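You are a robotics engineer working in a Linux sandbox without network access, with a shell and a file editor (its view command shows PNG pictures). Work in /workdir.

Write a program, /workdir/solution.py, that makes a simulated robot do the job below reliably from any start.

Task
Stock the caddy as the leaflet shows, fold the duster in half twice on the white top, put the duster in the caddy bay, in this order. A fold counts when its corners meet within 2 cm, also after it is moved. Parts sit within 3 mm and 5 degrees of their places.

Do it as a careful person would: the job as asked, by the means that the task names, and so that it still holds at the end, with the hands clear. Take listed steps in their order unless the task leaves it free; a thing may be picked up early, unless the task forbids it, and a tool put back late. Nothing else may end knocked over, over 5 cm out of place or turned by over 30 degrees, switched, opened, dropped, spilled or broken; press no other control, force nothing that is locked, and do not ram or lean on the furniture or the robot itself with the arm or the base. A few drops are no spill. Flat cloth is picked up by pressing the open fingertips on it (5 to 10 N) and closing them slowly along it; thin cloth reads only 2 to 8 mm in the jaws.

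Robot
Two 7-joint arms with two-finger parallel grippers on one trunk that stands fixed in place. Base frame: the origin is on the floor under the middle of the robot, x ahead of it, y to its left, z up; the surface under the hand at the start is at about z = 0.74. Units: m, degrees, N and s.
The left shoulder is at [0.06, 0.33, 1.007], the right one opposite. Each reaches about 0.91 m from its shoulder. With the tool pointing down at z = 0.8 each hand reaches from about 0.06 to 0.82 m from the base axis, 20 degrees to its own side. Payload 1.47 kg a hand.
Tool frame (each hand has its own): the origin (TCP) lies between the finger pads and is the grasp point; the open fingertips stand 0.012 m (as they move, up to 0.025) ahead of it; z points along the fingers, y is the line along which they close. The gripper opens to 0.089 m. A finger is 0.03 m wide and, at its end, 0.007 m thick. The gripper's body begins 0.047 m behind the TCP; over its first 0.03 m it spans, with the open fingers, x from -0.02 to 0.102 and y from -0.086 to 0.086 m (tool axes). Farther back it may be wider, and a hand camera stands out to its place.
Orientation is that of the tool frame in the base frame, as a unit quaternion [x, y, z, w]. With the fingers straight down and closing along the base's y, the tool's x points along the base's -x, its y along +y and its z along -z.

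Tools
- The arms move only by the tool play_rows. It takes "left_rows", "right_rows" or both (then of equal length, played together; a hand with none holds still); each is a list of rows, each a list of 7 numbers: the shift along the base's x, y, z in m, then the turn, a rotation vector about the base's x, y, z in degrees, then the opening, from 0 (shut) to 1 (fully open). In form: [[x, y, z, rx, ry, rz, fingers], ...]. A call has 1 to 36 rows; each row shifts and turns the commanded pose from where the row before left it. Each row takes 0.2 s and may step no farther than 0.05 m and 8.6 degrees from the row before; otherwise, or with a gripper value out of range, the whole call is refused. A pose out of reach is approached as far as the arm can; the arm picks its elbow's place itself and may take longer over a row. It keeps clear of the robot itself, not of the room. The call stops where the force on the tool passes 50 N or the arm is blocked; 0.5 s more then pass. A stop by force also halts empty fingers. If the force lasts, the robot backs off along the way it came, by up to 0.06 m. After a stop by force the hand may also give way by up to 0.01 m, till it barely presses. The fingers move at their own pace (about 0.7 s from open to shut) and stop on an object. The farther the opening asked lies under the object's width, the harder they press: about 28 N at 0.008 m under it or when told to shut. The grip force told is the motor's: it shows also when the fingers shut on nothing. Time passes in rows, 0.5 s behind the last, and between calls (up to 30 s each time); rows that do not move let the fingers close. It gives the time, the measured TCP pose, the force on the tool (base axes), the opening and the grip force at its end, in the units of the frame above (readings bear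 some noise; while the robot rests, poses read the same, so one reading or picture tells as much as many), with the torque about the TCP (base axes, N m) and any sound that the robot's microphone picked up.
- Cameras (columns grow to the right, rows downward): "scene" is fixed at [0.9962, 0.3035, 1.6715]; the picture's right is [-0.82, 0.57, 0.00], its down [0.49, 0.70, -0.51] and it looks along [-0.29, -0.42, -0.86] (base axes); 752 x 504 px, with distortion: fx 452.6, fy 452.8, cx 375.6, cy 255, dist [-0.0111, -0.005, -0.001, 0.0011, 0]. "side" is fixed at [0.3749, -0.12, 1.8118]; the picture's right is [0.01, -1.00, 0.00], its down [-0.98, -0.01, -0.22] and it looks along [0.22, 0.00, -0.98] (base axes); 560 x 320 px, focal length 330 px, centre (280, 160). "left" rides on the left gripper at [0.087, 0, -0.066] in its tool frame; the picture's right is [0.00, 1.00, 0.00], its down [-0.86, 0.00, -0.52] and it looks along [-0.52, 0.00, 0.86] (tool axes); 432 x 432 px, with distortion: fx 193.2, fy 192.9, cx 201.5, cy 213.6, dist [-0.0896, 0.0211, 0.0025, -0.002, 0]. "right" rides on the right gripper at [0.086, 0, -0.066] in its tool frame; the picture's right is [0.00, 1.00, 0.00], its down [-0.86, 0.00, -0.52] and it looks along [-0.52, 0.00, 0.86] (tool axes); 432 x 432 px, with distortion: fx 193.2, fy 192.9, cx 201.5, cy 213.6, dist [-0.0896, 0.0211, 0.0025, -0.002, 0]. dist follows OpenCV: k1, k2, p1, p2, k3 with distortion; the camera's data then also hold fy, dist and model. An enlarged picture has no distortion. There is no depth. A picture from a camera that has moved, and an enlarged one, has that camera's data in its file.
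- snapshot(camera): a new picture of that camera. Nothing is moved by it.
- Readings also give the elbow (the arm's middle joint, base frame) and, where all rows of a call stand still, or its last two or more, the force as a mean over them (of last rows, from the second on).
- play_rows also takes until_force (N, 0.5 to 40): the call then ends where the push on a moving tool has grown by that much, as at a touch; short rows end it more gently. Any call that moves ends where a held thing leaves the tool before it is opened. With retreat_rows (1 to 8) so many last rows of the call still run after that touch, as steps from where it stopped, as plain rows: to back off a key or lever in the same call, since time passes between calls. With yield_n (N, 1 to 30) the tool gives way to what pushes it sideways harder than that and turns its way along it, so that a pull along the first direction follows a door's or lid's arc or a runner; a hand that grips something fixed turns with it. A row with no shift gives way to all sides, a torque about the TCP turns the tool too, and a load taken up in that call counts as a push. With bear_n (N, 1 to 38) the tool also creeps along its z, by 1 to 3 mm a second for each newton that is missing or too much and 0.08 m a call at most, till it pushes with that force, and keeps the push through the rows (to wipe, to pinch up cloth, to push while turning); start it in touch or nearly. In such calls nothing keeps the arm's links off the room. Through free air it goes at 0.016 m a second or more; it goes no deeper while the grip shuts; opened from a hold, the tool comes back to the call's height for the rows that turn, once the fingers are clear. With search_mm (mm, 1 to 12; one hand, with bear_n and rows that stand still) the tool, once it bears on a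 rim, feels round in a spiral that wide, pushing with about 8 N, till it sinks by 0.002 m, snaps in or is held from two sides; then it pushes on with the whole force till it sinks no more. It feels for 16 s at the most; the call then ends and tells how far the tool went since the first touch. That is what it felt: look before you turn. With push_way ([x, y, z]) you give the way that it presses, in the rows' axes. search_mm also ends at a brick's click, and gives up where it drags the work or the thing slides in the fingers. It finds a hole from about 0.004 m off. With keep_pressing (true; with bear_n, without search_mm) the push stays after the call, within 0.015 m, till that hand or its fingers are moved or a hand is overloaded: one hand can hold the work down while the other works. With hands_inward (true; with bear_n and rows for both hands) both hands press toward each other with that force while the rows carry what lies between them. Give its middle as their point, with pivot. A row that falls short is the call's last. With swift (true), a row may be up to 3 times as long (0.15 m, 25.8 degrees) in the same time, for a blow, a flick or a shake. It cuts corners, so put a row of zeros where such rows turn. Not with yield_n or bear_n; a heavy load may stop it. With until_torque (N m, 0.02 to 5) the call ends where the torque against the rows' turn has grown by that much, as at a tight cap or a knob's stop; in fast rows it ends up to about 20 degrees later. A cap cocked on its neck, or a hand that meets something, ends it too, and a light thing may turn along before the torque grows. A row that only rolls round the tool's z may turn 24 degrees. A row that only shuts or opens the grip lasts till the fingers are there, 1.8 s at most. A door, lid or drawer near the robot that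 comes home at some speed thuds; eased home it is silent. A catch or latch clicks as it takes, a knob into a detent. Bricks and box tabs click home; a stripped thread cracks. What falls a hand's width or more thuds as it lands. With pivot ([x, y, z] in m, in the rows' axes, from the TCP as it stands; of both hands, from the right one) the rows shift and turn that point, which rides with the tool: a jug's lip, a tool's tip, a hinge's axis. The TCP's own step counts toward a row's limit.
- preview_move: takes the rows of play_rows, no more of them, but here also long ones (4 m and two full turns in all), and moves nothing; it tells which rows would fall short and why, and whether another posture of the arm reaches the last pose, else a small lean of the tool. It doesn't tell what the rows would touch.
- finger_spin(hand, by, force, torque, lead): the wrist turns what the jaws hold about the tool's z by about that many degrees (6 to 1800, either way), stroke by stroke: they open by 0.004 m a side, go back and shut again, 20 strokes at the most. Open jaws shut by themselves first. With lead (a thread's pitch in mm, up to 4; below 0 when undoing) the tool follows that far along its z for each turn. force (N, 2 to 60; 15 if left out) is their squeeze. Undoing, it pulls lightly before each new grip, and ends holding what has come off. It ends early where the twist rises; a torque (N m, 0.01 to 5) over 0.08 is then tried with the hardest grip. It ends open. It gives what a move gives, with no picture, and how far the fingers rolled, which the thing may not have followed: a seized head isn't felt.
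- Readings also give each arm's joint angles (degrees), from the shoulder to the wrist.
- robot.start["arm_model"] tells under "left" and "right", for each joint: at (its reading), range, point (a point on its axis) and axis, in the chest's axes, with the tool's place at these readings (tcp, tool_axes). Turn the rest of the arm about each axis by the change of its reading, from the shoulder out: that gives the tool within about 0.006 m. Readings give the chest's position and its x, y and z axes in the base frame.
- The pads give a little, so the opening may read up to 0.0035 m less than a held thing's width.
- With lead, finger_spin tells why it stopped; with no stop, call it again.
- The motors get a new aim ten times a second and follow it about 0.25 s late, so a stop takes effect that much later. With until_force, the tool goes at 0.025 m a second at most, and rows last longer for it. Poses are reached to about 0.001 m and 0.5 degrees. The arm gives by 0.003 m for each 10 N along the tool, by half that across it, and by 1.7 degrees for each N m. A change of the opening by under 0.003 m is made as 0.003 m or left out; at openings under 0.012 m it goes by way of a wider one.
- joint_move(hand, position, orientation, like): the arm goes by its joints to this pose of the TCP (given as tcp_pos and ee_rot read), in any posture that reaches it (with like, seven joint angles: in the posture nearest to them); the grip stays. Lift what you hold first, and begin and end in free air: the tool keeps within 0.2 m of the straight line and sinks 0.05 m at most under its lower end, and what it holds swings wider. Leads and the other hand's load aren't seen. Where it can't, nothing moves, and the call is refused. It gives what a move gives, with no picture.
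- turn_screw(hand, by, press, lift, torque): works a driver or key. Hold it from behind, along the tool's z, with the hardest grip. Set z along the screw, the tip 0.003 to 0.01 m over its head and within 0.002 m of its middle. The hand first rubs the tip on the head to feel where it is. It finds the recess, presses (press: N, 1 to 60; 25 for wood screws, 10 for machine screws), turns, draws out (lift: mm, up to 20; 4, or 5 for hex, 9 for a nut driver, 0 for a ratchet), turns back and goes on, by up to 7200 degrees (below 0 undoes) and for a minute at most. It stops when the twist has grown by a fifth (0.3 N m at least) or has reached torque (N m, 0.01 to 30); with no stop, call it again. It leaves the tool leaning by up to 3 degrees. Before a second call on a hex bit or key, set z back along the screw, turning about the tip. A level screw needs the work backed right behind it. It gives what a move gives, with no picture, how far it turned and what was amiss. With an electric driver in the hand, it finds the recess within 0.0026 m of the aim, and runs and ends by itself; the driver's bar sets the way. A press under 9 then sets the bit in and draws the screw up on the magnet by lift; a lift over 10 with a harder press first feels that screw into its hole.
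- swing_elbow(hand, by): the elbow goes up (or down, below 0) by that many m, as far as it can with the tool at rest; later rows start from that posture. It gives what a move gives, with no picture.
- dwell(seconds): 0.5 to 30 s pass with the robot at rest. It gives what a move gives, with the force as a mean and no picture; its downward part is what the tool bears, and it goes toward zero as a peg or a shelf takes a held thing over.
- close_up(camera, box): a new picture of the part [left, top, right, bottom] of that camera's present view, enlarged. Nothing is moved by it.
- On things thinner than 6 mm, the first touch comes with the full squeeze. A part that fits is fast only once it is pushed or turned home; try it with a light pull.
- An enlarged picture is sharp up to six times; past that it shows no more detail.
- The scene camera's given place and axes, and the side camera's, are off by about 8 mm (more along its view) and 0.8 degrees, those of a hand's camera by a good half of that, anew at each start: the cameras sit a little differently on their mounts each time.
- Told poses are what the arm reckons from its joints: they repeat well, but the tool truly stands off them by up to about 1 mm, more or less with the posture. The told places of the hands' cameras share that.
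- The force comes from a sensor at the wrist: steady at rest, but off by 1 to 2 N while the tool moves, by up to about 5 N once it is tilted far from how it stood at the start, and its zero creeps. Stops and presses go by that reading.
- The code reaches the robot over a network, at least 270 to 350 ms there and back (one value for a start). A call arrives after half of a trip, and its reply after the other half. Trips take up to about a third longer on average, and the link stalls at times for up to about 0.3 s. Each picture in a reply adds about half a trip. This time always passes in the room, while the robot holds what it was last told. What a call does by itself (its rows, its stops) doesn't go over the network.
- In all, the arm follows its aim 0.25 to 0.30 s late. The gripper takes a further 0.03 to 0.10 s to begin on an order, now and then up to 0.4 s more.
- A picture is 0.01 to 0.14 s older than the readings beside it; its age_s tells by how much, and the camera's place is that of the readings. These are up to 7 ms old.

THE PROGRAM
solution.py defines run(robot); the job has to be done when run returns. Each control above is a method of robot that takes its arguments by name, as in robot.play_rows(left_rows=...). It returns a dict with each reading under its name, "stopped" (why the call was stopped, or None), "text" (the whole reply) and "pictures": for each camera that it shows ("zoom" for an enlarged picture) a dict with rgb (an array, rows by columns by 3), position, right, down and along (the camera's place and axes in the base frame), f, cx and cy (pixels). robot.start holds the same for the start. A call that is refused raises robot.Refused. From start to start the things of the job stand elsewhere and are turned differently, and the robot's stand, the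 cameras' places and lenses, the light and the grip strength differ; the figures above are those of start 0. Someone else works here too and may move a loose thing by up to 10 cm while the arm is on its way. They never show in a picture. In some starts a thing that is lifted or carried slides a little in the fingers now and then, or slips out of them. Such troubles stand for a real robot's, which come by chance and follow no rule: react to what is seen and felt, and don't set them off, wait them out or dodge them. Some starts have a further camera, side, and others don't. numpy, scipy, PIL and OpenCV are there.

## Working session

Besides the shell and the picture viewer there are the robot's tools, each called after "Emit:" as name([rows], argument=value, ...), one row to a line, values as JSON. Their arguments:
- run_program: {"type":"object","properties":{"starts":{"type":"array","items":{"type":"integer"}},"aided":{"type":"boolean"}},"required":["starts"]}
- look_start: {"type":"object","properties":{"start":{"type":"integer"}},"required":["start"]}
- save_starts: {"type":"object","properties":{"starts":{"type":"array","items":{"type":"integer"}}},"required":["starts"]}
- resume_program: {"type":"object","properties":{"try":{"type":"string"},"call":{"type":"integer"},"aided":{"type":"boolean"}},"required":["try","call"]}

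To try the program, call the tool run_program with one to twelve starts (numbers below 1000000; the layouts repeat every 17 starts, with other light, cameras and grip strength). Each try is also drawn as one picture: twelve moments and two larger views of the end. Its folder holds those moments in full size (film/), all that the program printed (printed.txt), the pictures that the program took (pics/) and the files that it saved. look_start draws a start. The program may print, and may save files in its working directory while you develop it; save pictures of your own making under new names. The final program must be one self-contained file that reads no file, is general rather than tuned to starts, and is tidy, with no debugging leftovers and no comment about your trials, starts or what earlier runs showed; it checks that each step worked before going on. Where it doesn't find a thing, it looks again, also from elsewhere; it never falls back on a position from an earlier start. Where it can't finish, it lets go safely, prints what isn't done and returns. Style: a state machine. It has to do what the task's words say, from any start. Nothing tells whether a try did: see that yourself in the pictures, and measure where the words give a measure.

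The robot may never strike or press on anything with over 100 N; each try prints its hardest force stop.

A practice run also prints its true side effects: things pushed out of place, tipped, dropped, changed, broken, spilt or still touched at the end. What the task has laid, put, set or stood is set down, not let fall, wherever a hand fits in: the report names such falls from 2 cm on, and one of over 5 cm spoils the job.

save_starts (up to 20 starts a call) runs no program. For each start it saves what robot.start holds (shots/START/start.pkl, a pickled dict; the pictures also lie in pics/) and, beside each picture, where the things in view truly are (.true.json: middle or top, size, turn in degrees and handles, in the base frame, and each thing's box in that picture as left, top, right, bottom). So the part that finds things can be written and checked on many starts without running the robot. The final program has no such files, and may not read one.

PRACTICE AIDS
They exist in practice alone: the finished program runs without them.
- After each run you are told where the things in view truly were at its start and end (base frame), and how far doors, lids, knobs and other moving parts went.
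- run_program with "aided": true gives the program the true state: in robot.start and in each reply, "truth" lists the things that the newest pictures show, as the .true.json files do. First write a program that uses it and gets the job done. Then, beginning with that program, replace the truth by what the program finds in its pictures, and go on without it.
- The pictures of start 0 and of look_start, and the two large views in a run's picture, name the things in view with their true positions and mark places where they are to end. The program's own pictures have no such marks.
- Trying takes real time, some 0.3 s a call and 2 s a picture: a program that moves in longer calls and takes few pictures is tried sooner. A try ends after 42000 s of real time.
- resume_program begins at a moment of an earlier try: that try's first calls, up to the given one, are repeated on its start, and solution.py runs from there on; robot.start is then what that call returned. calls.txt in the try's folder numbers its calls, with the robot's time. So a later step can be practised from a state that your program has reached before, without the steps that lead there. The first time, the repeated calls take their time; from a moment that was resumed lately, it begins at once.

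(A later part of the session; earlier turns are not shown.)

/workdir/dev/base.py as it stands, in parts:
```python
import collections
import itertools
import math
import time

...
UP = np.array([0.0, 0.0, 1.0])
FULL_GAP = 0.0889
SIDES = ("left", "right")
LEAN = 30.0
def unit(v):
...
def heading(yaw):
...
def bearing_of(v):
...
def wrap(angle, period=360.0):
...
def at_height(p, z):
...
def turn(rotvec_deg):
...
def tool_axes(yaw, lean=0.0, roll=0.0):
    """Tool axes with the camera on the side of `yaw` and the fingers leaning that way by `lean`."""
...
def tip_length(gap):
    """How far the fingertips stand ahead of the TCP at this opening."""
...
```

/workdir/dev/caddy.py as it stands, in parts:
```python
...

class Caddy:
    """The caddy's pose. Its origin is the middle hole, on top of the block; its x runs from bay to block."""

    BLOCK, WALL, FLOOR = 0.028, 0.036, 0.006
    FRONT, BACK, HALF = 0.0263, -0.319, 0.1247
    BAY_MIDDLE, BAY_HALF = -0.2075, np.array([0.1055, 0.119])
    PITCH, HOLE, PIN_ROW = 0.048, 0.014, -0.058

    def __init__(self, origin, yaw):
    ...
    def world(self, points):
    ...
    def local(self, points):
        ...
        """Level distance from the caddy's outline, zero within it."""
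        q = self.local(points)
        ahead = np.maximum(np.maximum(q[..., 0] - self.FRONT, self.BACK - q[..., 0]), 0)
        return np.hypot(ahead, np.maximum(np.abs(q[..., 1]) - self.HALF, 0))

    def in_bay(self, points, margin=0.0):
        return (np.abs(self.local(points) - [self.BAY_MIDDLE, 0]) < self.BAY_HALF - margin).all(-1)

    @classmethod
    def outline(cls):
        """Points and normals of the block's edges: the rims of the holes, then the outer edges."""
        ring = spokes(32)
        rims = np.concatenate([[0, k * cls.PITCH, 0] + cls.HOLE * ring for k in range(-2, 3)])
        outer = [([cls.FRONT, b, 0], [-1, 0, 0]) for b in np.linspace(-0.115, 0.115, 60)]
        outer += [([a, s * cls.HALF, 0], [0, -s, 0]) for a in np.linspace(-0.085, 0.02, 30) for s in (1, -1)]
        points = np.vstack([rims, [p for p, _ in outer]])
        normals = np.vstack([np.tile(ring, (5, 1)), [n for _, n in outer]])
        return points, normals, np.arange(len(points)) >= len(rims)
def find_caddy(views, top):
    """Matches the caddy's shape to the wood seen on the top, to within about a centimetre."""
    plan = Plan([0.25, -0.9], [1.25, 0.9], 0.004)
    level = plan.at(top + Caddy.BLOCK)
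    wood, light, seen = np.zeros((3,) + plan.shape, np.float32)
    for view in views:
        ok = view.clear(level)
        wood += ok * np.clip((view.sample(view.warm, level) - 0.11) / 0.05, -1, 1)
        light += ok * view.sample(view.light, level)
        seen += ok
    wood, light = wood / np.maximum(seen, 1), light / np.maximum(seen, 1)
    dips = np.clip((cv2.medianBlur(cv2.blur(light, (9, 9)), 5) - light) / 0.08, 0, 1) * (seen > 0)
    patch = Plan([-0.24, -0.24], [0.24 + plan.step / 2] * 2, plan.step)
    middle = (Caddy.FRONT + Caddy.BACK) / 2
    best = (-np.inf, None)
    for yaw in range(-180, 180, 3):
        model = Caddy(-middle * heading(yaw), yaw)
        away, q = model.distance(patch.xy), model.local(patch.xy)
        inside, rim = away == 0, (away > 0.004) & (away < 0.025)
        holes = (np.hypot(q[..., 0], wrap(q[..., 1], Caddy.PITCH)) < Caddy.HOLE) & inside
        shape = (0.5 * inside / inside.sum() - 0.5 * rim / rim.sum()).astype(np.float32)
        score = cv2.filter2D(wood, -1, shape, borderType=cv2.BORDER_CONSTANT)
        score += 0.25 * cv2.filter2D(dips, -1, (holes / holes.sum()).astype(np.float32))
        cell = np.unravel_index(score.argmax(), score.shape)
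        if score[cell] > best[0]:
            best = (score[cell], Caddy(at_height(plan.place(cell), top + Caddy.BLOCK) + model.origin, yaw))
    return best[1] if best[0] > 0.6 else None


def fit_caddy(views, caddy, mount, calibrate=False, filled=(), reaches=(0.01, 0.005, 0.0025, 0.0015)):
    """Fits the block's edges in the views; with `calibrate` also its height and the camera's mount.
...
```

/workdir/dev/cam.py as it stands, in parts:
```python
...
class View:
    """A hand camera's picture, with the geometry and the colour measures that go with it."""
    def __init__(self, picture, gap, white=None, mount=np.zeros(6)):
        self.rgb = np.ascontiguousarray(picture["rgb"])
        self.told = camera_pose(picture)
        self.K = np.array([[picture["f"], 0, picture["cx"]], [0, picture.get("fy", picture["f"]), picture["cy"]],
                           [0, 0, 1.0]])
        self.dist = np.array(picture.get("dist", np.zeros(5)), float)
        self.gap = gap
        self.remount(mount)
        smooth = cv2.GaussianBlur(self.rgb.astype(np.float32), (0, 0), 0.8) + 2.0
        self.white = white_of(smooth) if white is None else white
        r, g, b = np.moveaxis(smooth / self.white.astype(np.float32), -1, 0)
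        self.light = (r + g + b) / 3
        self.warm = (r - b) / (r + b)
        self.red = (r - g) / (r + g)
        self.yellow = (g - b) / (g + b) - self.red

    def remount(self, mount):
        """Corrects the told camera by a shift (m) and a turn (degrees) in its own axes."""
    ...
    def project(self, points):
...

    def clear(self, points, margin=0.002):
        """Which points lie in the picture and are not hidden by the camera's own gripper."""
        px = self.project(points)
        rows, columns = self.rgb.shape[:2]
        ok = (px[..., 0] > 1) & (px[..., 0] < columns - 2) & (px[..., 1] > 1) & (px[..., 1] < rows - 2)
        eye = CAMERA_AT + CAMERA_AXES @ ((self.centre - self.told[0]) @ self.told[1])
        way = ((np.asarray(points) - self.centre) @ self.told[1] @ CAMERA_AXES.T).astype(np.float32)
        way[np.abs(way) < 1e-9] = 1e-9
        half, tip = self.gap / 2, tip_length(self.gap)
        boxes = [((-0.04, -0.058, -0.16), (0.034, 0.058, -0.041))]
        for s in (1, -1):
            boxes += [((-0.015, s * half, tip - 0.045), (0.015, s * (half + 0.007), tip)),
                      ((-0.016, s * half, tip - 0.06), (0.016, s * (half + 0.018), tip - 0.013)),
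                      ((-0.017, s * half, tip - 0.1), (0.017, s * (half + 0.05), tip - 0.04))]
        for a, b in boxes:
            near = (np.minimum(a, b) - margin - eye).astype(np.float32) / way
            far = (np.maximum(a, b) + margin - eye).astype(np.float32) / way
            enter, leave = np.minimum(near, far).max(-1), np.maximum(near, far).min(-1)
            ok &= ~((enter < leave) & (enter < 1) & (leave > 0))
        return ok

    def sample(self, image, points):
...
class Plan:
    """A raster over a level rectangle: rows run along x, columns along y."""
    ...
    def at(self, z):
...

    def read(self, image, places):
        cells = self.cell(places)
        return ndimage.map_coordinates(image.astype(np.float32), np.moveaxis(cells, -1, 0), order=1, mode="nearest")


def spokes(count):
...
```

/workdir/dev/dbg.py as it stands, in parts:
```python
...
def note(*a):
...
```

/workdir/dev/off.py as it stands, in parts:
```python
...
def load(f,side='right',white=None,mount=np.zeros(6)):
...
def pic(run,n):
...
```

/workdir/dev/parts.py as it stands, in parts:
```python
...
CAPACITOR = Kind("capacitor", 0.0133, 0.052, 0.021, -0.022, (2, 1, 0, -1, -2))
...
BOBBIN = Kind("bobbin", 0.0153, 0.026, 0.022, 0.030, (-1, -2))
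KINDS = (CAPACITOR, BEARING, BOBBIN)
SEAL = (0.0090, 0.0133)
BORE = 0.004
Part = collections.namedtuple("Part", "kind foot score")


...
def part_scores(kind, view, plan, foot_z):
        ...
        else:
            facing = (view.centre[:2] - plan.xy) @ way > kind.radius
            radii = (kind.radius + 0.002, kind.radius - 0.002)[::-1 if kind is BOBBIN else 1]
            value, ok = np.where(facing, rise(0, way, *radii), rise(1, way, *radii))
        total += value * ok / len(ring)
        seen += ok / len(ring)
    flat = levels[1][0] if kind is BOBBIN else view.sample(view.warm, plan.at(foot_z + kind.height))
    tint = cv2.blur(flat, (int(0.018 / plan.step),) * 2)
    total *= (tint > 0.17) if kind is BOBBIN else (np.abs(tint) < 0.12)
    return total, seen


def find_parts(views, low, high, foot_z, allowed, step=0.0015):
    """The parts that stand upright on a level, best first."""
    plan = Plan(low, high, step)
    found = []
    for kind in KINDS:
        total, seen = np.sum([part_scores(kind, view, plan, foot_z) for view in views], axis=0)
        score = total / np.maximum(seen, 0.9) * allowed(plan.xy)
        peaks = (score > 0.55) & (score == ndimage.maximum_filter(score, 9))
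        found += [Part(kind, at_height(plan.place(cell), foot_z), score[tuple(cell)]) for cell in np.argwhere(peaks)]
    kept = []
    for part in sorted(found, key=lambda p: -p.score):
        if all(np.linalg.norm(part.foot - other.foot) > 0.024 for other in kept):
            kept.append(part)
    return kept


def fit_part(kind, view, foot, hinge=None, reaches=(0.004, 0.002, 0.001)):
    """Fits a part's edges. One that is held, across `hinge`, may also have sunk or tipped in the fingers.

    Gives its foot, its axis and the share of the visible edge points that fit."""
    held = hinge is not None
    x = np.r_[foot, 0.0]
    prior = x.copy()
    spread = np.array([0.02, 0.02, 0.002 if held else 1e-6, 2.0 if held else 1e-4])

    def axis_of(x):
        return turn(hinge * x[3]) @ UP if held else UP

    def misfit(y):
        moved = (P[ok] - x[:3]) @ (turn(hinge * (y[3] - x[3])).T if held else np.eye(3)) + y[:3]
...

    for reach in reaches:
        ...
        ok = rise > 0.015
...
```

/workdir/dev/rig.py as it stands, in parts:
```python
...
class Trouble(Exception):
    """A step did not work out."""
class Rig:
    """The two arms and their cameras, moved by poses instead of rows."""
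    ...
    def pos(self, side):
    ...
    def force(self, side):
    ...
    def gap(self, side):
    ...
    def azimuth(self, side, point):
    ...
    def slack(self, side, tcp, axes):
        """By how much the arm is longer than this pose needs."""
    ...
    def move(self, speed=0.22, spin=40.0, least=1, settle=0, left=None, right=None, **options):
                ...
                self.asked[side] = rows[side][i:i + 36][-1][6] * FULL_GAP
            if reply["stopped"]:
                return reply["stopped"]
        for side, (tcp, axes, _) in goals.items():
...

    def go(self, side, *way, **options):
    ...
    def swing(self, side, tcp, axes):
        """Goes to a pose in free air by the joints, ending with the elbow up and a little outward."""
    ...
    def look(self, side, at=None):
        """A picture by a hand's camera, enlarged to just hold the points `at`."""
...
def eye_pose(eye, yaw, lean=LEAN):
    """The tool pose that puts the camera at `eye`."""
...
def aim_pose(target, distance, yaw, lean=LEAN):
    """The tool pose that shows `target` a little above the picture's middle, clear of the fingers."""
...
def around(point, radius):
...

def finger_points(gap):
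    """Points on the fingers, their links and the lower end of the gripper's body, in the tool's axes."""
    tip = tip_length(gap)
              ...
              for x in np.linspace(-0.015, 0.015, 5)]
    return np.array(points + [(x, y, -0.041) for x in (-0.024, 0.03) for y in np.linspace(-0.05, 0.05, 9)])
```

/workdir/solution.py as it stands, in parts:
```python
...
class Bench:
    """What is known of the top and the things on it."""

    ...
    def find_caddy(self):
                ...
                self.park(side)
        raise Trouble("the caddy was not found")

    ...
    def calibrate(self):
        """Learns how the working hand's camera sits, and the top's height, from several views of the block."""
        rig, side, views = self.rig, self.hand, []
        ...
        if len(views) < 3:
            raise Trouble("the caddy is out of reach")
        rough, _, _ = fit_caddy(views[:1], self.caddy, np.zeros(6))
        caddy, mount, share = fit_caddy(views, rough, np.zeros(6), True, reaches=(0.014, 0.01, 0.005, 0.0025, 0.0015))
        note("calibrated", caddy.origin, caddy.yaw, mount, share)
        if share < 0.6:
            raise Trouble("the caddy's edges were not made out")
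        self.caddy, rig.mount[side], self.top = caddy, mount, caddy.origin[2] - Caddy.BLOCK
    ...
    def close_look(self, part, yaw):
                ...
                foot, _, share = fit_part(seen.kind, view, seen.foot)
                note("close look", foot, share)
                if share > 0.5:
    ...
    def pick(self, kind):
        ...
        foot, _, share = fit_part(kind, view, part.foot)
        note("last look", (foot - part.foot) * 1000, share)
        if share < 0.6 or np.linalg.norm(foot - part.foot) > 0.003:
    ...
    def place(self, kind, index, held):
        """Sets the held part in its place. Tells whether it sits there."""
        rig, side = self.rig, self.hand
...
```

View /workdir/v/a.png

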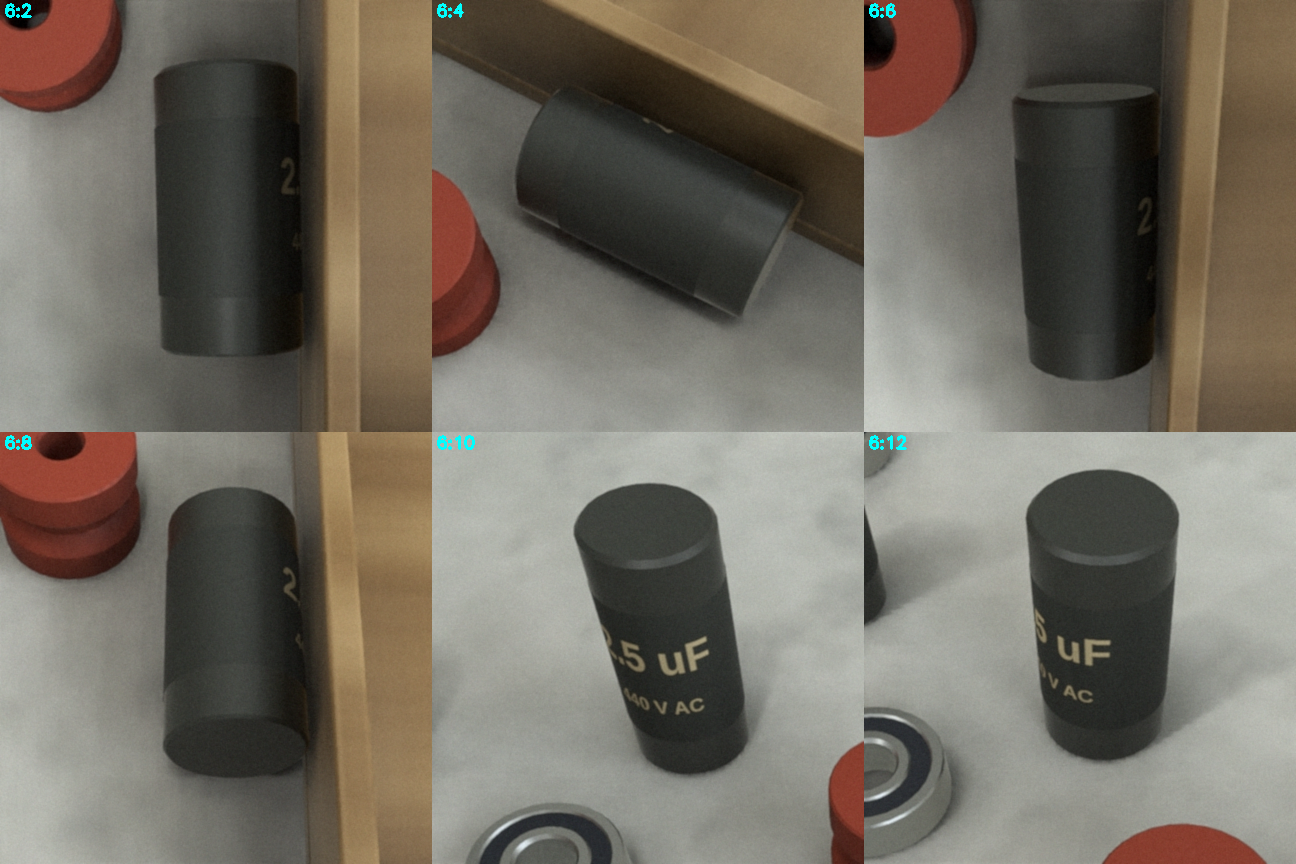

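```bash
cd /workdir/dev; python3 - <<'E'
s=open('cam.py').read()
s=s.replace('''        self.gap = gap
        self.remount(mount)
''','''        self.gap = gap
        self.hidden = np.zeros(self.rgb.shape[:2], np.uint8)
        self.remount(mount)
''')
s=s.replace('''    def clear(self, points, margin=0.002):
        """Which points lie in the picture and are not hidden by the camera's own gripper."""
        px = self.project(points)
        rows, columns = self.rgb.shape[:2]
        ok = (px[..., 0] > 1) & (px[..., 0] < columns - 2) & (px[..., 1] > 1) & (px[..., 1] < rows - 2)
''','''    def hide(self, hulls):
        """From now on, what lies behind these convex things counts as not seen."""
        self.hidden[:] = 0
        for points in hulls:
            cv2.fillConvexPoly(self.hidden, cv2.convexHull(self.project(points).round().astype(np.int32)), 1)

    def clear(self, points, margin=0.002):
        """Which points lie in the picture and are not hidden, as by the camera's own gripper."""
        px = self.project(points)
        rows, columns = self.rgb.shape[:2]
        ok = (px[..., 0] > 1) & (px[..., 0] < columns - 2) & (px[..., 1] > 1) & (px[..., 1] < rows - 2)
        cells = np.where(ok[..., None], px, 0).round().astype(int)
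        ok &= self.hidden[cells[..., 1], cells[..., 0]] == 0
''')
s=s.replace('''    def read(self, image, places):''','''    def mean(self, views, z, image_of):
        """The mean of the views' images on a level, and how many views see each cell."""
        level, (total, seen) = self.at(z), np.zeros((2,) + self.shape, np.float32)
        for view in views:
            ok = view.clear(level)
            total += ok * view.sample(image_of(view).astype(np.float32), level)
            seen += ok
        return total / np.maximum(seen, 1), seen

    def read(self, image, places):''')
open('cam.py','w').write(s)

s=open('caddy.py').read()
a=s.index("    level = plan.at(top + Caddy.BLOCK)"); b=s.index("    dips =")
s=s[:a]+'''    wood, seen = plan.mean(views, top + Caddy.BLOCK, lambda view: np.clip((view.warm - 0.11) / 0.05, -1, 1))
    light, _ = plan.mean(views, top + Caddy.BLOCK, lambda view: view.light)
'''+s[b:]
s=s.replace('''class Caddy:''','''def solid(middle, top, radius=0.0, half=(0.0, 0.0), yaw=0.0):
    """An upright column on a rounded rectangle, as a row of numbers."""
    return [middle[0], middle[1], top, radius, half[0], half[1], math.radians(yaw)]


def room_among(solids, points):
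    """How far the nearest of the points stays from the solids."""
    x, y, top, radius, a, b, yaw = np.asarray(solids).T[:, :, None]
    dx, dy = points[:, 0] - x, points[:, 1] - y
    along, across = np.abs(dx * np.cos(yaw) + dy * np.sin(yaw)), np.abs(dy * np.cos(yaw) - dx * np.sin(yaw))
    beside = np.hypot(np.maximum(along - a, 0), np.maximum(across - b, 0)) - radius
    return np.maximum(beside, points[:, 2] - top).min()


class Caddy:''')
s=s.replace('''    @classmethod
    def outline''','''    def on_block(self, points, margin=0.0):
        q = self.local(points)
        return ((q[..., 0] < self.FRONT - margin) & (q[..., 0] > self.BAY_MIDDLE + self.BAY_HALF[0] + margin)
                & (np.abs(q[..., 1]) < self.HALF - margin))

    def solids(self):
        """The block, the bay's four walls and the pins."""
        near, far, side = self.BAY_MIDDLE - self.BAY_HALF[0], self.BAY_MIDDLE + self.BAY_HALF[0], self.BAY_HALF[1]
        wall = self.WALL - self.BLOCK
        boxes = [(far, self.FRONT, -self.HALF, self.HALF, 0.0), (self.BACK, near, -self.HALF, self.HALF, wall),
                 (far, far + 0.006, -self.HALF, self.HALF, wall), (self.BACK, far, side, self.HALF, wall),
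                 (self.BACK, far, -self.HALF, -side, wall)]
        return [solid(self.world([(a + b) / 2, (c + d) / 2, 0]), self.origin[2] + z, 0.0, ((b - a) / 2, (d - c) / 2), self.yaw)
                for a, b, c, d, z in boxes] + [solid(self.world([self.PIN_ROW, k * self.PITCH, 0]), self.origin[2] + 0.03, 0.005)
                                               for k in range(-2, 3)]

    @classmethod
    def outline''')
open('caddy.py','w').write(s)

s=open('parts.py').read()
s=s.replace('''BORE = 0.004
Part = collections.namedtuple("Part", "kind foot score")
''','''

class Part:
    """A round part, known by the middle of its lower end and by its axis."""

    def __init__(self, kind, foot, axis=UP, score=1.0):
        self.kind, self.foot, self.axis, self.score = kind, np.asarray(foot, float), np.asarray(axis, float), score
        self.middle = self.foot + self.axis * kind.height / 2
        self.lying = abs(self.axis[2]) < 0.5
        self.level = self.foot[2] - kind.radius * self.lying

    def moved(self, shift, twist):
        return Part(self.kind, shift + twist @ self.foot, twist @ self.axis, self.score)

    def reversed(self):
        return Part(self.kind, 2 * self.middle - self.foot, -self.axis, self.score)

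    def hull(self, margin=0.0):
        across = unit(np.cross(self.axis, UP if self.lying else heading(0)))
        ring = spokes(16)[:, :2] @ [across, np.cross(self.axis, across)] * (self.kind.radius + margin)
        return np.vstack([self.middle + ring + s * (self.kind.height / 2 + margin) * self.axis for s in (1, -1)])

    def solid(self):
        if self.lying:
            return solid(self.middle, self.middle[2] + self.kind.radius, 0.0, (self.kind.height / 2, self.kind.radius),
                         bearing_of(self.axis))
        return solid(self.foot, self.foot[2] + self.kind.height, self.kind.radius)
''')
s=s.replace('''    total *= (tint > 0.17) if kind is BOBBIN else (np.abs(tint) < 0.12)
''','''    total *= (tint > 0.17) if kind is BOBBIN else (np.abs(tint) < 0.12)
    if kind is BOBBIN:
        light = view.sample(view.light, plan.at(foot_z + kind.height))
        total *= ndimage.minimum_filter(light, int(0.006 / plan.step)) < 0.75 * cv2.blur(light, (int(0.018 / plan.step),) * 2)
''')
s=s.replace("Part(kind, at_height(plan.place(cell), foot_z), score[tuple(cell)])","Part(kind, at_height(plan.place(cell), foot_z), UP, score[tuple(cell)])")
a=s.index("    kept = []"); b=s.index("def fit_part(")
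s=s[:a]+'''    return apart(found)


def apart(parts):
    """Of the finds that overlap, the best."""
    kept = []
    for part in sorted(parts, key=lambda p: -p.score):
        if all(np.linalg.norm((part.middle - other.middle)[:2]) > 0.024 for other in kept):
            kept.append(part)
    return kept


def find_lying(views, low, high, level, allowed, step=0.002, turns=10):
    """The parts that have fallen over on a level. Which end is the upper one is left open."""
    plan, found = Plan(low, high, step), []
    cells = math.ceil(0.04 / step)
    patch = np.stack(np.mgrid[-cells:cells + 1, -cells:cells + 1], -1) * step
    looks = ((CAPACITOR, lambda view: np.clip((0.52 - view.light) / 0.16, 0, 1) * (np.abs(view.warm) < 0.12)),
             (BOBBIN, lambda view: np.clip((view.red - 0.17) / 0.08, 0, 1)))
    for kind, image_of in looks:
        like, seen = plan.mean(views, level + kind.radius, image_of)
        like = np.where(seen > 0, like, 0.3).astype(np.float32)
        yaws, scores = range(-90, 90, turns), []
        for yaw in yaws:
            along, across = np.moveaxis(np.abs(patch @ turn([0, 0, yaw])[:2, :2]), -1, 0)
            waist = np.maximum(0.004 - along, 0) * (kind is BOBBIN)
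            out = np.maximum(along - kind.height / 2, across + waist - kind.radius)
            weight = np.clip(-out / step, -1, 1) * (np.abs(out) < 0.007)
            shape = np.where(weight > 0, weight / weight[weight > 0].sum(), -weight / weight[weight < 0].sum())
            scores.append(cv2.filter2D(like, -1, shape.astype(np.float32)))
        score = np.max(scores, axis=0) * allowed(plan.xy)
        for cell in map(tuple, np.argwhere((score > 0.5) & (score == ndimage.maximum_filter(score, 9)))):
            axis = heading(yaws[np.argmax([s[cell] for s in scores])])
            middle = at_height(plan.place(cell), level + kind.radius)
            found.append(Part(kind, middle - axis * kind.height / 2, axis, score[cell]))
    return apart(found)


def label_lean(part, view):
    """The area of a lying capacitor's print toward its `axis` end, less that toward its foot, in square mm."""
    along, angles = np.linspace(-0.013, 0.013, 79), np.radians(np.arange(-150, 151, 1.5))
    normals = np.outer(np.cos(angles), UP) + np.outer(np.sin(angles), np.cross(part.axis, UP))
    points = part.middle + part.kind.radius * normals[:, None] + along[:, None] * part.axis
    facing = normals @ unit(view.centre - part.middle) > 0.3
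    light, warm = view.sample(view.light, points), view.sample(view.warm, points)
    ground = np.percentile(light, 30, axis=1)[:, None]
    ink = (light > 1.4 * ground) & (warm > 0.05) & (ground < 0.4) & view.clear(points) & facing[:, None]
    return (ink * np.sign(along)).sum() * 0.116


'''+s[b:]
s+='''

def find_front(views, top):
    """The top's near edge: its x straight ahead of the robot, and its slope along y."""
    plan = Plan([0.2, -0.5], [0.8, 0.5], 0.002)
    white, seen = plan.mean(views, top, lambda view: np.clip(view.light, 0, 0.8) * (np.abs(view.warm) < 0.08))
    rise = np.zeros_like(white)
    rise[2:-2] = (white[4:] - white[:-4]) * (seen[4:] > 0) * (seen[:-4] > 0)
    x, y = np.moveaxis(plan.xy, -1, 0)
    lines = [(plan.read(rise, np.stack([x + slope * y, y], -1)).sum(1), slope) for slope in np.linspace(-0.3, 0.3, 61)]
    strength, slope = max(lines, key=lambda line: line[0].max())
    return x[strength.argmax(), 0], slope
'''
open('parts.py','w').write(s)

s=open('rig.py').read()
s=s.replace('''            if reply["stopped"]:
                return''','''            if "left the tool" in (reply["stopped"] or ""):
                raise Trouble("something slipped out of the fingers")
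            if reply["stopped"]:
                return''')
s=s.replace('''def finger_points(gap):
    """Points on the fingers, their links and the lower end of the gripper's body, in the tool's axes."""''','''@functools.lru_cache(None)
def hand_points(gap):
    """Points on the fingers, their links, the gripper's body and the camera, in the tool's axes."""''')
s=s.replace('''    return np.array(points + [(x, y, -0.041) for x in (-0.024, 0.03) for y in np.linspace(-0.05, 0.05, 9)])''','''    body = [(-0.024, -0.041, 0.05), (0.03, -0.041, 0.05), (0.102, -0.047, 0.025), (-0.06, -0.085, 0.04), (-0.06, -0.12, 0.04)]
    return np.array(points + [(x, y, z) for x, z, half in body for y in np.linspace(-half, half, 7)])''')
open('rig.py','w').write(s)
s=open('base.py').read()
s=s.replace("import collections\n","import collections\nimport enum\nimport functools\n")
open('base.py','w').write(s)
E
cat > stock.py <<'E'


# ---------------------------------------------------------------- what is on the top

Grip = collections.namedtuple("Grip", "tcp yaw lean gap width")


class Bench:
    """What is known of the top and the things on it."""

    def __init__(self, rig):
        self.rig = rig
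        self.top, self.front = 0.74, None
        self.caddy, self.hand = None, "right"
        self.parts, self.seated, self.duster = [], set(), []

    def park(self, side):
        out = 1 if side == "left" else -1
        self.rig.swing(side, np.array([0.46, 0.33 * out, self.top + 0.34]), tool_axes(0, LEAN))

    def rise(self, side, height):
        here = self.rig.pos(side)
        if here[2] < self.top + height - 0.003:
            self.rig.go(side, (at_height(here, self.top + height),))

    def travel(self, tcp, axes, gap=None, **options):
        self.rig.travel(self.hand, tcp, axes, gap, self.top + 0.19, **options)

    def look_down(self, eye, yaw, at):
        """A picture of the points `at` by the working hand, from the place `eye` or as near to it as the arm gets."""
        rig, side = self.rig, self.hand
        poses = [eye_pose(eye - back * heading(rig.azimuth(side, eye)), yaw, lean)
                 for back in np.arange(0, 0.4, 0.02) for lean in (LEAN, 40)]
        self.rise(side, 0.11)
        self.travel(*next(pose for pose in poses if rig.slack(side, *pose) > 0.005), FULL_GAP)
        return rig.look(side, at)

    def find_caddy(self):
        rig, views = self.rig, []
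        for side in SIDES:
            self.rise(side, 0.2)
            self.park(side)
            rig.grip(side, FULL_GAP)
            views.append(rig.look(side))
        for x, y in ((0.6, -0.35), (0.6, 0.35), (0.6, 0.0), (None, None)):
            self.caddy = find_caddy(views, self.top)
            if self.caddy is not None:
                self.hand = "left" if self.caddy.origin[1] > 0 else "right"
                return
            if x is not None:
                side = "left" if y > 0 else "right"
                rig.go(side, ([x, y, self.top + 0.3], tool_axes(0, LEAN)))
                views.append(rig.look(side))
                self.park(side)
        raise Trouble("the caddy was not found")

    def block_corners(self):
        return self.caddy.world([[a, b, 0] for a in (-0.09, 0.035) for b in (-0.135, 0.135)])

    def calibrate(self):
        """Learns how the working hand's camera sits, and the top's height, from several views of the block."""
        rig, side, views = self.rig, self.hand, []
        for distance, yaw, lean in ((0.21, 0, 30), (0.21, 45, 30), (0.25, 50, 48), (0.19, 0, 18), (0.21, -45, 30),
                                    (0.25, -50, 48)):
            pose = aim_pose(self.caddy.origin, distance, self.caddy.yaw + yaw, lean)
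            if rig.slack(side, *pose) > 0:
                self.travel(*pose)
                views.append(rig.look(side, self.block_corners()))
        if len(views) < 3:
            raise Trouble("the caddy is out of reach")
        rough, _, _ = fit_caddy(views[:1], self.caddy, np.zeros(6))
        caddy, mount, share = fit_caddy(views, rough, np.zeros(6), True, reaches=(0.014, 0.01, 0.005, 0.0025, 0.0015))
        note("calibrated", caddy.origin, caddy.yaw, mount, share)
        if share < 0.6:
            raise Trouble("the caddy's edges were not made out")
        self.caddy, rig.mount[side], self.top = caddy, mount, caddy.origin[2] - Caddy.BLOCK

    def track_caddy(self, view, others=()):
        """Brings the caddy's pose up to date from a view of its block. Tells whether the edges fit."""
        filled = [index for kind, index in self.seated if kind is CAPACITOR]
        for reaches in ((0.004, 0.002, 0.0015), (0.012, 0.006, 0.003, 0.0015)):
            view.hide([p.hull(0.002) for p in (*self.stocked(), *others)])
            caddy, _, share = fit_caddy([view], self.caddy, self.rig.mount[self.hand], filled=filled, reaches=reaches)
            view.hide([])
            note("caddy", caddy.origin, caddy.yaw, share)
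            if share > 0.62:
                self.caddy = caddy
                return True
        return False

    def relocate_caddy(self, view):
        """Finds the caddy anew in a view from high above."""
        if not self.track_caddy(view):
            self.caddy = find_caddy([view], self.top) or self.caddy
            self.track_caddy(view)

    def seat(self, kind, index):
        """A part as it sits in its place."""
        if kind is CAPACITOR:
            return Part(kind, self.caddy.world([0, index * Caddy.PITCH, kind.pin]))
        return Part(kind, self.caddy.world([Caddy.PIN_ROW, index * Caddy.PITCH, 0]))

    def stocked(self):
        return [self.seat(*place) for place in self.seated]

    def levels(self):
        """The heights at which a loose part may rest, each with the test for where that can be."""
        def free_block(xy):
            ok = self.caddy.on_block(xy, 0.005)
            for part in self.stocked():
                ok &= np.linalg.norm(xy - part.foot[:2], axis=-1) > 0.022
            return ok

        return [(self.top, lambda xy: (self.caddy.distance(xy) > 0.008) & (self.inland(xy) > 0)),
                (self.top + Caddy.FLOOR, lambda xy: self.caddy.in_bay(xy, 0.008)), (self.top + Caddy.BLOCK, free_block)]

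    def inland(self, points):
        """How far points lie behind the top's near edge."""
        return points[..., 0] - self.front[0] - self.front[1] * points[..., 1]

    def detect(self, views, low, high, level, allowed, step):
        """The parts on a level, standing and lying."""
        for view in views:
            view.hide([])
        standing = find_parts(views, low, high, level, allowed, step)
        for view in views:
            view.hide([p.hull(0.002) for p in standing + self.stocked()])
        lying = find_lying(views, low, high, level, allowed, step, 10 if step > 0.001 else 3)
        for view in views:
            view.hide([])
        return standing + lying

    def survey(self, wide):
        """Finds the loose parts beside the caddy; if `wide`, also farther off and on the caddy."""
        out, views = 1 if self.hand == "left" else -1, []
        eyes = [(0.66, 0.2), (0.66, 0.0), (0.56, 0.1)]
        if wide:
            eyes += [(0.58, -0.16), (0.8, 0.08), (0.8, 0.36), (0.7, 0.56), (0.6, 0.38)]
        for x, y in eyes:
            eye = np.array([x, y * out, self.top + 0.33])
            views.append(self.look_down(eye, 0, at_height(eye, self.top) + [[0.3, 0, 0], [-0.15, 0.24, 0], [-0.15, -0.24, 0]]))
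        self.front = self.front or find_front(views, self.top)
        if wide:
            self.relocate_caddy(views[-3])
        half = 0.55 if wide else 0.36
        low, high = [self.front[0] - 0.04, 0.1 * out - half], [0.97, 0.1 * out + half]
        self.parts = apart([p for level in self.levels()[:3 if wide else 1] for p in self.detect(views, low, high, *level, 0.0015)])
        plan = Plan(low, high, 0.012)
        yellow = plan.mean(views, self.top + 0.01, lambda view: view.yellow > 0.17)[0] > 0.6
        heights = np.minimum(ndimage.distance_transform_edt(yellow) * plan.step, 0.065)
        self.duster = [solid(xy, self.top + z, 0.008) for xy, z in zip(plan.xy[yellow], heights[yellow])]
        note("survey", self.front, len(self.duster), [(p.kind.name, p.middle.round(3).tolist(), p.lying and round(bearing_of(p.axis)), round(float(p.score), 2)) for p in self.parts])

    def close_look(self, part, yaw):
        """Looks at a part and its neighbours from right above. Gives the part as seen, or None if it has gone."""
        view = self.look_down(at_height(part.middle, self.top + 0.215) - 0.01 * heading(yaw), yaw,
                              around(at_height(part.middle, part.level + 0.03), 0.085))
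        level = min(self.levels(), key=lambda level: abs(level[0] - part.level))
        fresh = self.detect([view], part.middle - 0.075, part.middle + 0.075, *level, 0.001)
        self.parts = fresh + [p for p in self.parts if all(np.linalg.norm(p.middle - q.middle) > 0.02 for q in fresh + [part])]
        for i, seen in enumerate(fresh):
            if seen.kind is part.kind and seen.lying == part.lying and np.linalg.norm(seen.middle - part.middle) < 0.015:
                if seen.lying:
                    self.parts[i] = seen if seen.axis @ part.axis > 0 else seen.reversed()
                    note("close look", seen.middle, seen.axis, seen.score)
                    return self.parts[i]
                foot, _, share = fit_part(seen.kind, view, seen.foot)
                note("close look", foot, share)
                if share > 0.5:
                    self.parts[i] = Part(seen.kind, foot, UP, seen.score)
                    return self.parts[i]
        return None

    def solids(self, near, skip=None):
        """The things in the way around a place."""
        things = [p.solid() for p in self.parts + self.stocked() if p is not skip] + self.duster
        return np.array(self.caddy.solids() + [s for s in things if math.dist(s[:2], near[:2]) < 0.18])

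    def best_grip(self, part, grips):
        """Of (grip, merit) pairs, the one that is best when room for the hand counts too; with its merit."""
        solids, best = self.solids(part.middle, part), (None, -np.inf)
        for grip, merit in grips:
            axes = tool_axes(grip.yaw, grip.lean)
            if merit + 0.006 < best[1] or abs(wrap(grip.yaw - self.rig.azimuth(self.hand, grip.tcp))) > 105:
                continue
            if min(self.rig.slack(self.hand, grip.tcp + up * UP, axes) for up in (0, 0.06)) > 0.008:
                room = room_among(solids, grip.tcp + hand_points(grip.gap) @ axes.T)
                if room > 0.0005 and merit + min(room, 0.006) > best[1]:
                    best = grip, merit + min(room, 0.006)
        return best

    def upright_grips(self, part):
        """Grips with the fingers' lowest corners beside a standing part, as deep as its kind is gripped."""
        kind, straight = part.kind, self.rig.azimuth(self.hand, part.foot)
        for lean, play, yaw in itertools.product((LEAN, 40, 50), (0.006, 0.0035, 0.002), straight + np.arange(-100, 101, 5)):
            corner = tool_axes(yaw, lean) @ [-0.0142, 0, tip_length(2 * kind.radius) - 0.0005]
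            tcp = part.foot + (kind.height - kind.grip_depth) * UP + (lean - 45) * 0.0002 * heading(yaw) - corner
            merit = 0.6 * play - 0.00002 * abs(yaw - (straight + self.caddy.yaw) / 2) - 0.0003 * (lean - LEAN)
            yield Grip(tcp, yaw, lean, 2 * (kind.radius + play), 2 * kind.radius), merit

    def lying_grip(self, part, quarter, lean, shift, play):
        """A grip on a lying part, across it or by its ends, with the fingers just clear of what it lies on."""
        yaw = bearing_of(part.axis) + 90 * quarter
        axes, width = tool_axes(yaw, lean), part.kind.height if quarter % 2 else 2 * part.kind.radius
        tcp = part.middle + shift * heading(yaw)
        lowest = (tcp + hand_points(width) @ axes.T)[:, 2].min()
        return Grip(tcp + axes[:, 2] * (part.level + 0.003 - lowest) / axes[2, 2], yaw, lean, width + 2 * play, width)

    def lying_grips(self, part):
        for quarter, lean, shift, play in itertools.product(range(4), (0, LEAN, 45), (0, 0.005, -0.005, -0.01), (0.007, 0.004)):
            yield self.lying_grip(part, quarter, lean, shift, play), 0.6 * play - 0.2 * abs(shift) - 0.001 * (quarter % 2)

    def righting_grips(self, part):
        """Grips from straight above, near the upper end, that let a quarter turn stand the part up."""
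        return [(self.lying_grip(part, 0, 0, 0.0075, play), 0.6 * play) for play in (0.007, 0.004)]

    def free_spot(self, held, gap, poses, far):
        """Where a held part has most room. `poses` are (place, axes, merit); gives the tool's pose there."""
        best = (-np.inf, None, None)
        for place, axes, merit in poses:
            part = held.moved(np.zeros(3), axes)
            tcp = at_height(place - part.middle, self.top - part.level)
            if merit + far < best[0] or self.rig.slack(self.hand, tcp + 0.06 * UP, axes) < 0.015:
                continue
            solids = self.solids(place)
            hand = room_among(solids, tcp + hand_points(gap) @ axes.T)
            room = room_among(solids, at_height(tcp + part.middle, -1.0)[None]) - part.kind.radius
            if hand > 0.004 and room > 0.016 and merit + min(room, far) > best[0]:
                best = (merit + min(room, far), tcp, axes)
        if best[1] is None:
            raise Trouble("there is no room to set a part down")
        return best[1:]

    def open_places(self):
        places = Plan([self.front[0], -0.6], [0.85, 0.6], 0.02).at(self.top).reshape(-1, 3)
        reach = np.linalg.norm((places - self.rig.shoulder[self.hand])[:, :2], axis=1)
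        return places[(self.inland(places) > 0.06) & (self.caddy.distance(places) > 0.03) & (reach > 0.53) & (reach < 0.68)]


# ---------------------------------------------------------------- handling the parts

class Stocker:
    """Takes the loose parts, stands fallen ones up and sets them in their places."""

    CARRY = 0.066

    def __init__(self, bench):
        self.bench, self.rig = bench, bench.rig
        self.held, self.grip, self.taken_at = None, None, None

    @property
    def hand(self):
        return self.bench.hand

    def carried(self):
        return self.held.moved(self.rig.pos(self.hand), self.rig.axes(self.hand))

    def holds(self):
        return self.held is not None and -0.005 < self.rig.gap(self.hand) - self.grip.width < 0.003

    def take(self, part, grip):
        """Closes the fingers on a part, after a last look from just above it."""
        rig, bench, side = self.rig, self.bench, self.hand
        axes = tool_axes(grip.yaw, grip.lean)
        lowest = (grip.tcp + hand_points(grip.gap) @ axes.T)[:, 2].min()
        over = grip.tcp + (max(bench.top, part.level) + self.CARRY - 0.008 - lowest) * UP
        bench.travel(at_height(over, max(rig.pos(side)[2], over[2])), axes, grip.gap)
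        rig.go(side, (over, axes))
        view = rig.look(side, part.hull(0.025 if part.lying else 0.011))
        if part.lying:
            seen = find_lying([view], part.middle - 0.045, part.middle + 0.045, part.level, lambda xy: 1.0, 0.0015)
            note("last look", [(p.middle - part.middle, p.score) for p in seen])
            there = any(p.kind is part.kind and np.linalg.norm(p.middle - part.middle) < 0.006 for p in seen)
        else:
            foot, _, share = fit_part(part.kind, view, part.foot)
            note("last look", (foot - part.foot) * 1000, share)
            there = share > 0.4 and np.linalg.norm(foot - part.foot) < 0.002
        if not there:
            raise Trouble("a part was no longer where it had been seen")
        if rig.go(side, (grip.tcp, axes), until_force=4):
            if rig.pos(side)[2] > grip.tcp[2] + 0.003:
                raise Trouble("the fingers met something on their way down")
            rig.go(side, (rig.pos(side) + 0.001 * UP,))
        rig.grip(side, grip.width - 0.008, 3)
        bench.parts = [p for p in bench.parts if p is not part]
        R = rig.axes(side)
        self.held, self.grip, self.taken_at = part.moved(-rig.pos(side) @ R, R.T), grip, part.middle
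        self.held = self.held.moved([0, -self.held.middle[1], 0], np.eye(3))
        if not self.holds():
            raise Trouble("the fingers did not close on the part")

    def lift(self):
        rig, side = self.rig, self.hand
        rig.go(side, (rig.pos(side) + (self.bench.top + self.CARRY - self.carried().level) * UP,), speed=0.08)
        if not self.holds():
            raise Trouble("a part slipped out of the fingers")

    def let_go(self):
        self.rig.grip(self.hand, self.grip.width + 0.008)
        self.held = None
        self.bench.rise(self.hand, 0.125)

    def set_down(self, tcp, axes):
        """Carries the held part over, lowers it until it touches and lets go."""
        rig, side = self.rig, self.hand
        if rig.go(side, (at_height(tcp, max(tcp[2] + self.CARRY, rig.pos(side)[2])), axes), (tcp + 0.02 * UP,), speed=0.15):
            raise Trouble("the free place was not reached")
        if not self.holds() or not rig.go(side, (tcp - 0.008 * UP, axes), until_force=3):
            raise Trouble("a part did not touch down")
        self.let_go()

    def put_aside(self):
        """Sets the held part down in a free place, the same way up as it was taken."""
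        rig, side = self.rig, self.hand
        self.lift()
        poses = [(place, tool_axes(rig.azimuth(side, place), self.grip.lean), 0.0) for place in self.bench.open_places()]
        self.set_down(*self.bench.free_spot(self.held, self.grip.width + 0.008, poses, 0.05))

    def pick(self, kind):
        """Takes the standing part of this kind that stands freest."""
        bench = self.bench
        plans = [(p, *bench.best_grip(p, bench.upright_grips(p))) for p in bench.parts if p.kind is kind and not p.lying]
        part, grip, _ = max(plans, key=lambda plan: plan[2] + 0.01 * plan[0].score)
        part = grip and bench.close_look(part, grip.yaw)
        grip = part and bench.best_grip(part, bench.upright_grips(part))[0]
        if not grip:
            raise Trouble(f"no {kind.name} stands where it can be taken")
        note("pick", kind.name, grip[1:])
        self.take(part, grip)

    def upper_end(self, part):
        """Turns what is known of a lying part so that its axis points to the end that belongs up."""
        rig, bench, side = self.rig, self.bench, self.hand
        yaw = rig.azimuth(side, part.middle)
        if part.kind is not CAPACITOR:
            return part if part.axis @ heading(yaw) > 0 else part.reversed()
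        lean = 0.0
        for aside in (0.0, 0.1, -0.1):
            eye = at_height(part.middle, bench.top + 0.215) + aside * np.cross(part.axis, UP)
            lean += label_lean(part, bench.look_down(eye, yaw, part.hull(0.005)))
            note("label", lean)
            if abs(lean) > 6:
                break
        if abs(lean) < 1.5 and self.taken_at is not None:
            lean = (part.middle - self.taken_at) @ part.axis
        return part if lean >= 0 else part.reversed()

    def right(self, kind):
        """Stands a fallen part up near the top's edge, or first lays it where that can be done."""
        rig, bench, side = self.rig, self.bench, self.hand
        part = max((p for p in bench.parts if p.kind is kind and p.lying), key=lambda p: p.score)
        yaw = rig.azimuth(side, part.middle)
        part = bench.close_look(part, yaw)
        part = part and bench.close_look(self.upper_end(part), yaw)
        if part is None:
            raise Trouble(f"the fallen {kind.name} was not found again")
        grip, _ = bench.best_grip(part, bench.righting_grips(part))
        note("right", part.middle, part.axis, grip)
        if grip:
            self.take(part, grip)
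            self.lift()
            places = [np.array([bench.front[0] + bench.front[1] * y + 0.032, y, 0]) for y in np.arange(-0.3, 0.3, 0.01)]
            ahead = -math.degrees(math.atan(bench.front[1]))
            poses = [(place, tool_axes(ahead, 90), -0.05 * abs(place[1])) for place in places if bench.caddy.distance(place) > 0.05]
            tcp, axes = bench.free_spot(self.held, grip.width + 0.008, poses, 0.04)
            rig.go(side, (at_height(rig.pos(side), bench.top + 0.13),))
            rig.go(side, (at_height(tcp, bench.top + 0.13), tool_axes(ahead, LEAN)), speed=0.15)
            self.set_down(tcp, axes)
            rig.go(side, (at_height(tcp, bench.top + 0.19), tool_axes(ahead, LEAN)))
            return
        grip, _ = bench.best_grip(part, bench.lying_grips(part))
        note("shift", grip)
        if not grip:
            raise Trouble(f"the fallen {kind.name} cannot be taken")
        self.take(part, grip)
        self.lift()
        twist = bearing_of(part.axis) - grip.yaw
        turns = sorted(range(-90, 91, 30), key=lambda t: abs(wrap(t + twist)))[:2]
        poses = [(place, tool_axes(rig.azimuth(side, place) + t, grip.lean), -0.0002 * abs(wrap(t + twist)))
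                 for place in bench.open_places() for t in turns]
        tcp, axes = bench.free_spot(self.held, grip.width + 0.008, poses, 0.05)
        self.taken_at = tcp + axes @ self.held.foot
        self.set_down(tcp, axes)

    def sight_held(self):
        """Looks how the held part sits in the fingers."""
        rig, side, part = self.rig, self.hand, self.carried()
        view = rig.look(side, part.hull(0.012))
        R, part = rig.axes(side), self.carried()
        for reaches in ((0.004, 0.002, 0.001), (0.008, 0.005, 0.003, 0.002, 0.001)):
            foot, axis, share = fit_part(part.kind, view, part.foot, R[:, 1], reaches)
            note("held", (foot - part.foot) * 1000, axis, share)
            if share > 0.6:
                self.held = Part(part.kind, foot, axis).moved(-rig.pos(side) @ R, R.T)
                return
        raise Trouble("the held part was not made out")

    def place(self, index):
        """Sets the held part in its place."""
        rig, bench, side, kind = self.rig, self.bench, self.hand, self.held.kind
        self.lift()
        nudge = np.zeros(3)
        for _ in range(5):
            axes = tool_axes(bench.caddy.yaw, self.grip.lean)
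            stand_off = at_height(bench.seat(kind, index).foot, bench.top + self.CARRY) - 0.028 * heading(bench.caddy.yaw)
            bench.travel(stand_off - axes @ self.held.foot, axes, speed=0.18)
            if not self.holds():
                raise Trouble("a part slipped out of the fingers")
            if not bench.track_caddy(rig.look(side, bench.block_corners()), [self.carried()]):
                raise Trouble("the caddy was no longer where it had been seen")
            self.sight_held()
            seat = bench.seat(kind, index).foot
            tilt = np.degrees(np.cross(axes @ self.held.axis, UP))
            axes = tool_axes(bench.caddy.yaw, self.grip.lean)
            if np.linalg.norm(tilt) > 2.5:
                axes = turn(tilt) @ axes
            home = seat + nudge - axes @ self.held.foot
            rig.go(side, (home + (bench.top + self.CARRY - seat[2]) * UP, axes), (home + (abs(kind.pin) + 0.006) * UP,), speed=0.12)
            free = rig.force(side), np.array(rig.state[side + "_torque"])
            note("miss", (home - rig.pos(side)) * 1000)
            for push in (4, 8, 6):
                rig.go(side, (home - 0.006 * UP, axes), until_force=push)
                left = rig.pos(side)[2] - home[2]
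                note("left", left * 1000, (home - rig.pos(side))[:2] * 1000, rig.force(side) - free[0], rig.state[side + "_torque"] - free[1])
                if left < 0.0015 and self.holds():
                    self.let_go()
                    bench.seated.add((kind, index))
                    return
            self.lift()
        raise Trouble(f"a {kind.name} would not go into its place")

    def check(self):
        """Looks over the block and strikes out the places whose part is not seen in them."""
        bench = self.bench
        views = [bench.look_down(bench.caddy.world([-0.04, y, 0.21]), bench.caddy.yaw, bench.block_corners())
                 for y in (0.05, -0.05)]
        bench.relocate_caddy(views[-1])
        for kind, index in list(bench.seated):
            seat, view = bench.seat(kind, index), views[index < 0]
            foot, _, share = fit_part(kind, view, seat.foot)
            note("check", kind.name, index, (foot - seat.foot) * 1000, share)
            if share < 0.3 or np.linalg.norm(foot - seat.foot) > 0.003:
                bench.seated.discard((kind, index))
E
cat > e4.py <<'E'
def stock_all(rig, b):
    st = Stocker(b)
    b.find_caddy(); b.calibrate(); b.survey(False)
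    fails = 0
    while fails < 9:
        todo = [(k, i) for k in KINDS for i in k.seats if (k, i) not in b.seated]
        if not todo:
            st.check(); break
        kind, index = todo[0]
        try:
            if any(p.kind is kind and not p.lying for p in b.parts):
                st.pick(kind); st.place(index)
            elif any(p.kind is kind for p in b.parts):
                fails += 1; st.right(kind); b.survey(False)
            else:
                fails += 1; b.survey(True)
        except Trouble as e:
            note('TROUBLE', e); fails += 1
            if st.holds(): st.put_aside()
            elif st.held: st.let_go()
            b.survey(False)
    b.rise('right', 0.14); b.park('right')
def run(robot):
    rig = Rig(robot)
    b = Bench(rig)
    try:
        stock_all(rig, b)
    except Exception:
        note(traceback.format_exc())
    finally:
        print('seated', len(b.seated))
E
./mk base.py cam.py caddy.py parts.py rig.py stock.py dbg.py e4.py
cat > t3.py <<'E'
exec(open('/workdir/dev/off.py').read())
import time
vs=[pic('008_start6',n) for n in (55,57,59)]
t=time.time(); print(find_front(vs,0.7396), time.time()-t)
st=find_parts(vs,[0.46,-0.46],[0.97,0.26],0.7396,lambda xy:(xy[...,1]>-0.245)&(xy[...,0]>0.5)); print([(p.kind.name,p.foot.round(3),round(p.score,2)) for p in st], time.time()-t)
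for v in vs: v.hide([p.hull(0.002) for p in st])
print([(p.kind.name,p.middle,p.axis,p.score) for p in find_lying(vs,[0.46,-0.46],[0.97,0.26],0.7396,lambda xy:(xy[...,1]>-0.245)&(xy[...,0]>0.5),0.0015)], time.time()-t)
m=vs[0].meta
for n in (2,4,6,8):
    v=pic('009_start6',n); v=View(dict(pickle.load(open(f'/workdir/runs/009_start6/c/{n:03d}.pkl','rb')),rgb=v.rgb),0.089,m['white'],m['mount'])
    L=find_lying([v],[0.58,-0.28],[0.67,-0.19],0.7396,lambda xy:1.0,0.001,3); print([(p.kind.name,p.middle,p.axis,p.score,label_lean(p,v)) for p in L])
E
python3 t3.py
```

```text
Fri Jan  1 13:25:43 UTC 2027
(np.float64(0.49400000000000027), np.float64(0.0)) 0.6004207134246826
[('capacitor', array([ 0.667, -0.068,  0.74 ]), np.float32(1.0)), ('capacitor', array([0.685, 0.041, 0.74 ]), np.float32(1.0)), ('capacitor', array([ 0.692, -0.144,  0.74 ]), np.float32(1.0)), ('bearing', array([ 0.584, -0.136,  0.74 ]), np.float32(1.0)), ('bobbin', array([ 0.586, -0.03 ,  0.74 ]), np.float32(1.0)), ('bobbin', array([ 0.661, -0.2  ,  0.74 ]), np.float32(1.0)), ('bearing', array([ 0.702, -0.013,  0.74 ]), np.float32(0.96)), ('bearing', array([ 0.642, -0.127,  0.74 ]), np.float32(0.93)), ('capacitor', array([ 0.614, -0.23 ,  0.74 ]), np.float32(0.77)), ('capacitor', array([ 0.967, -0.134,  0.74 ]), np.float32(0.59))] 1.5764048099517822
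[] 2.5849595069885254
[('capacitor', array([ 0.627 , -0.235 ,  0.7529]), array([0.9986, 0.0523, 0.    ]), np.float32(0.6172283), np.float64(3.248))]
[('capacitor', array([ 0.626 , -0.236 ,  0.7529]), array([1., 0., 0.]), np.float32(0.59721386), np.float64(8.004))]
[('capacitor', array([ 0.618 , -0.234 ,  0.7529]), array([1., 0., 0.]), np.float32(0.62718743), np.float64(23.432000000000002))]
[('capacitor', array([ 0.618 , -0.236 ,  0.7529]), array([1., 0., 0.]), np.float32(0.7147604), np.float64(18.444000000000003))]
```

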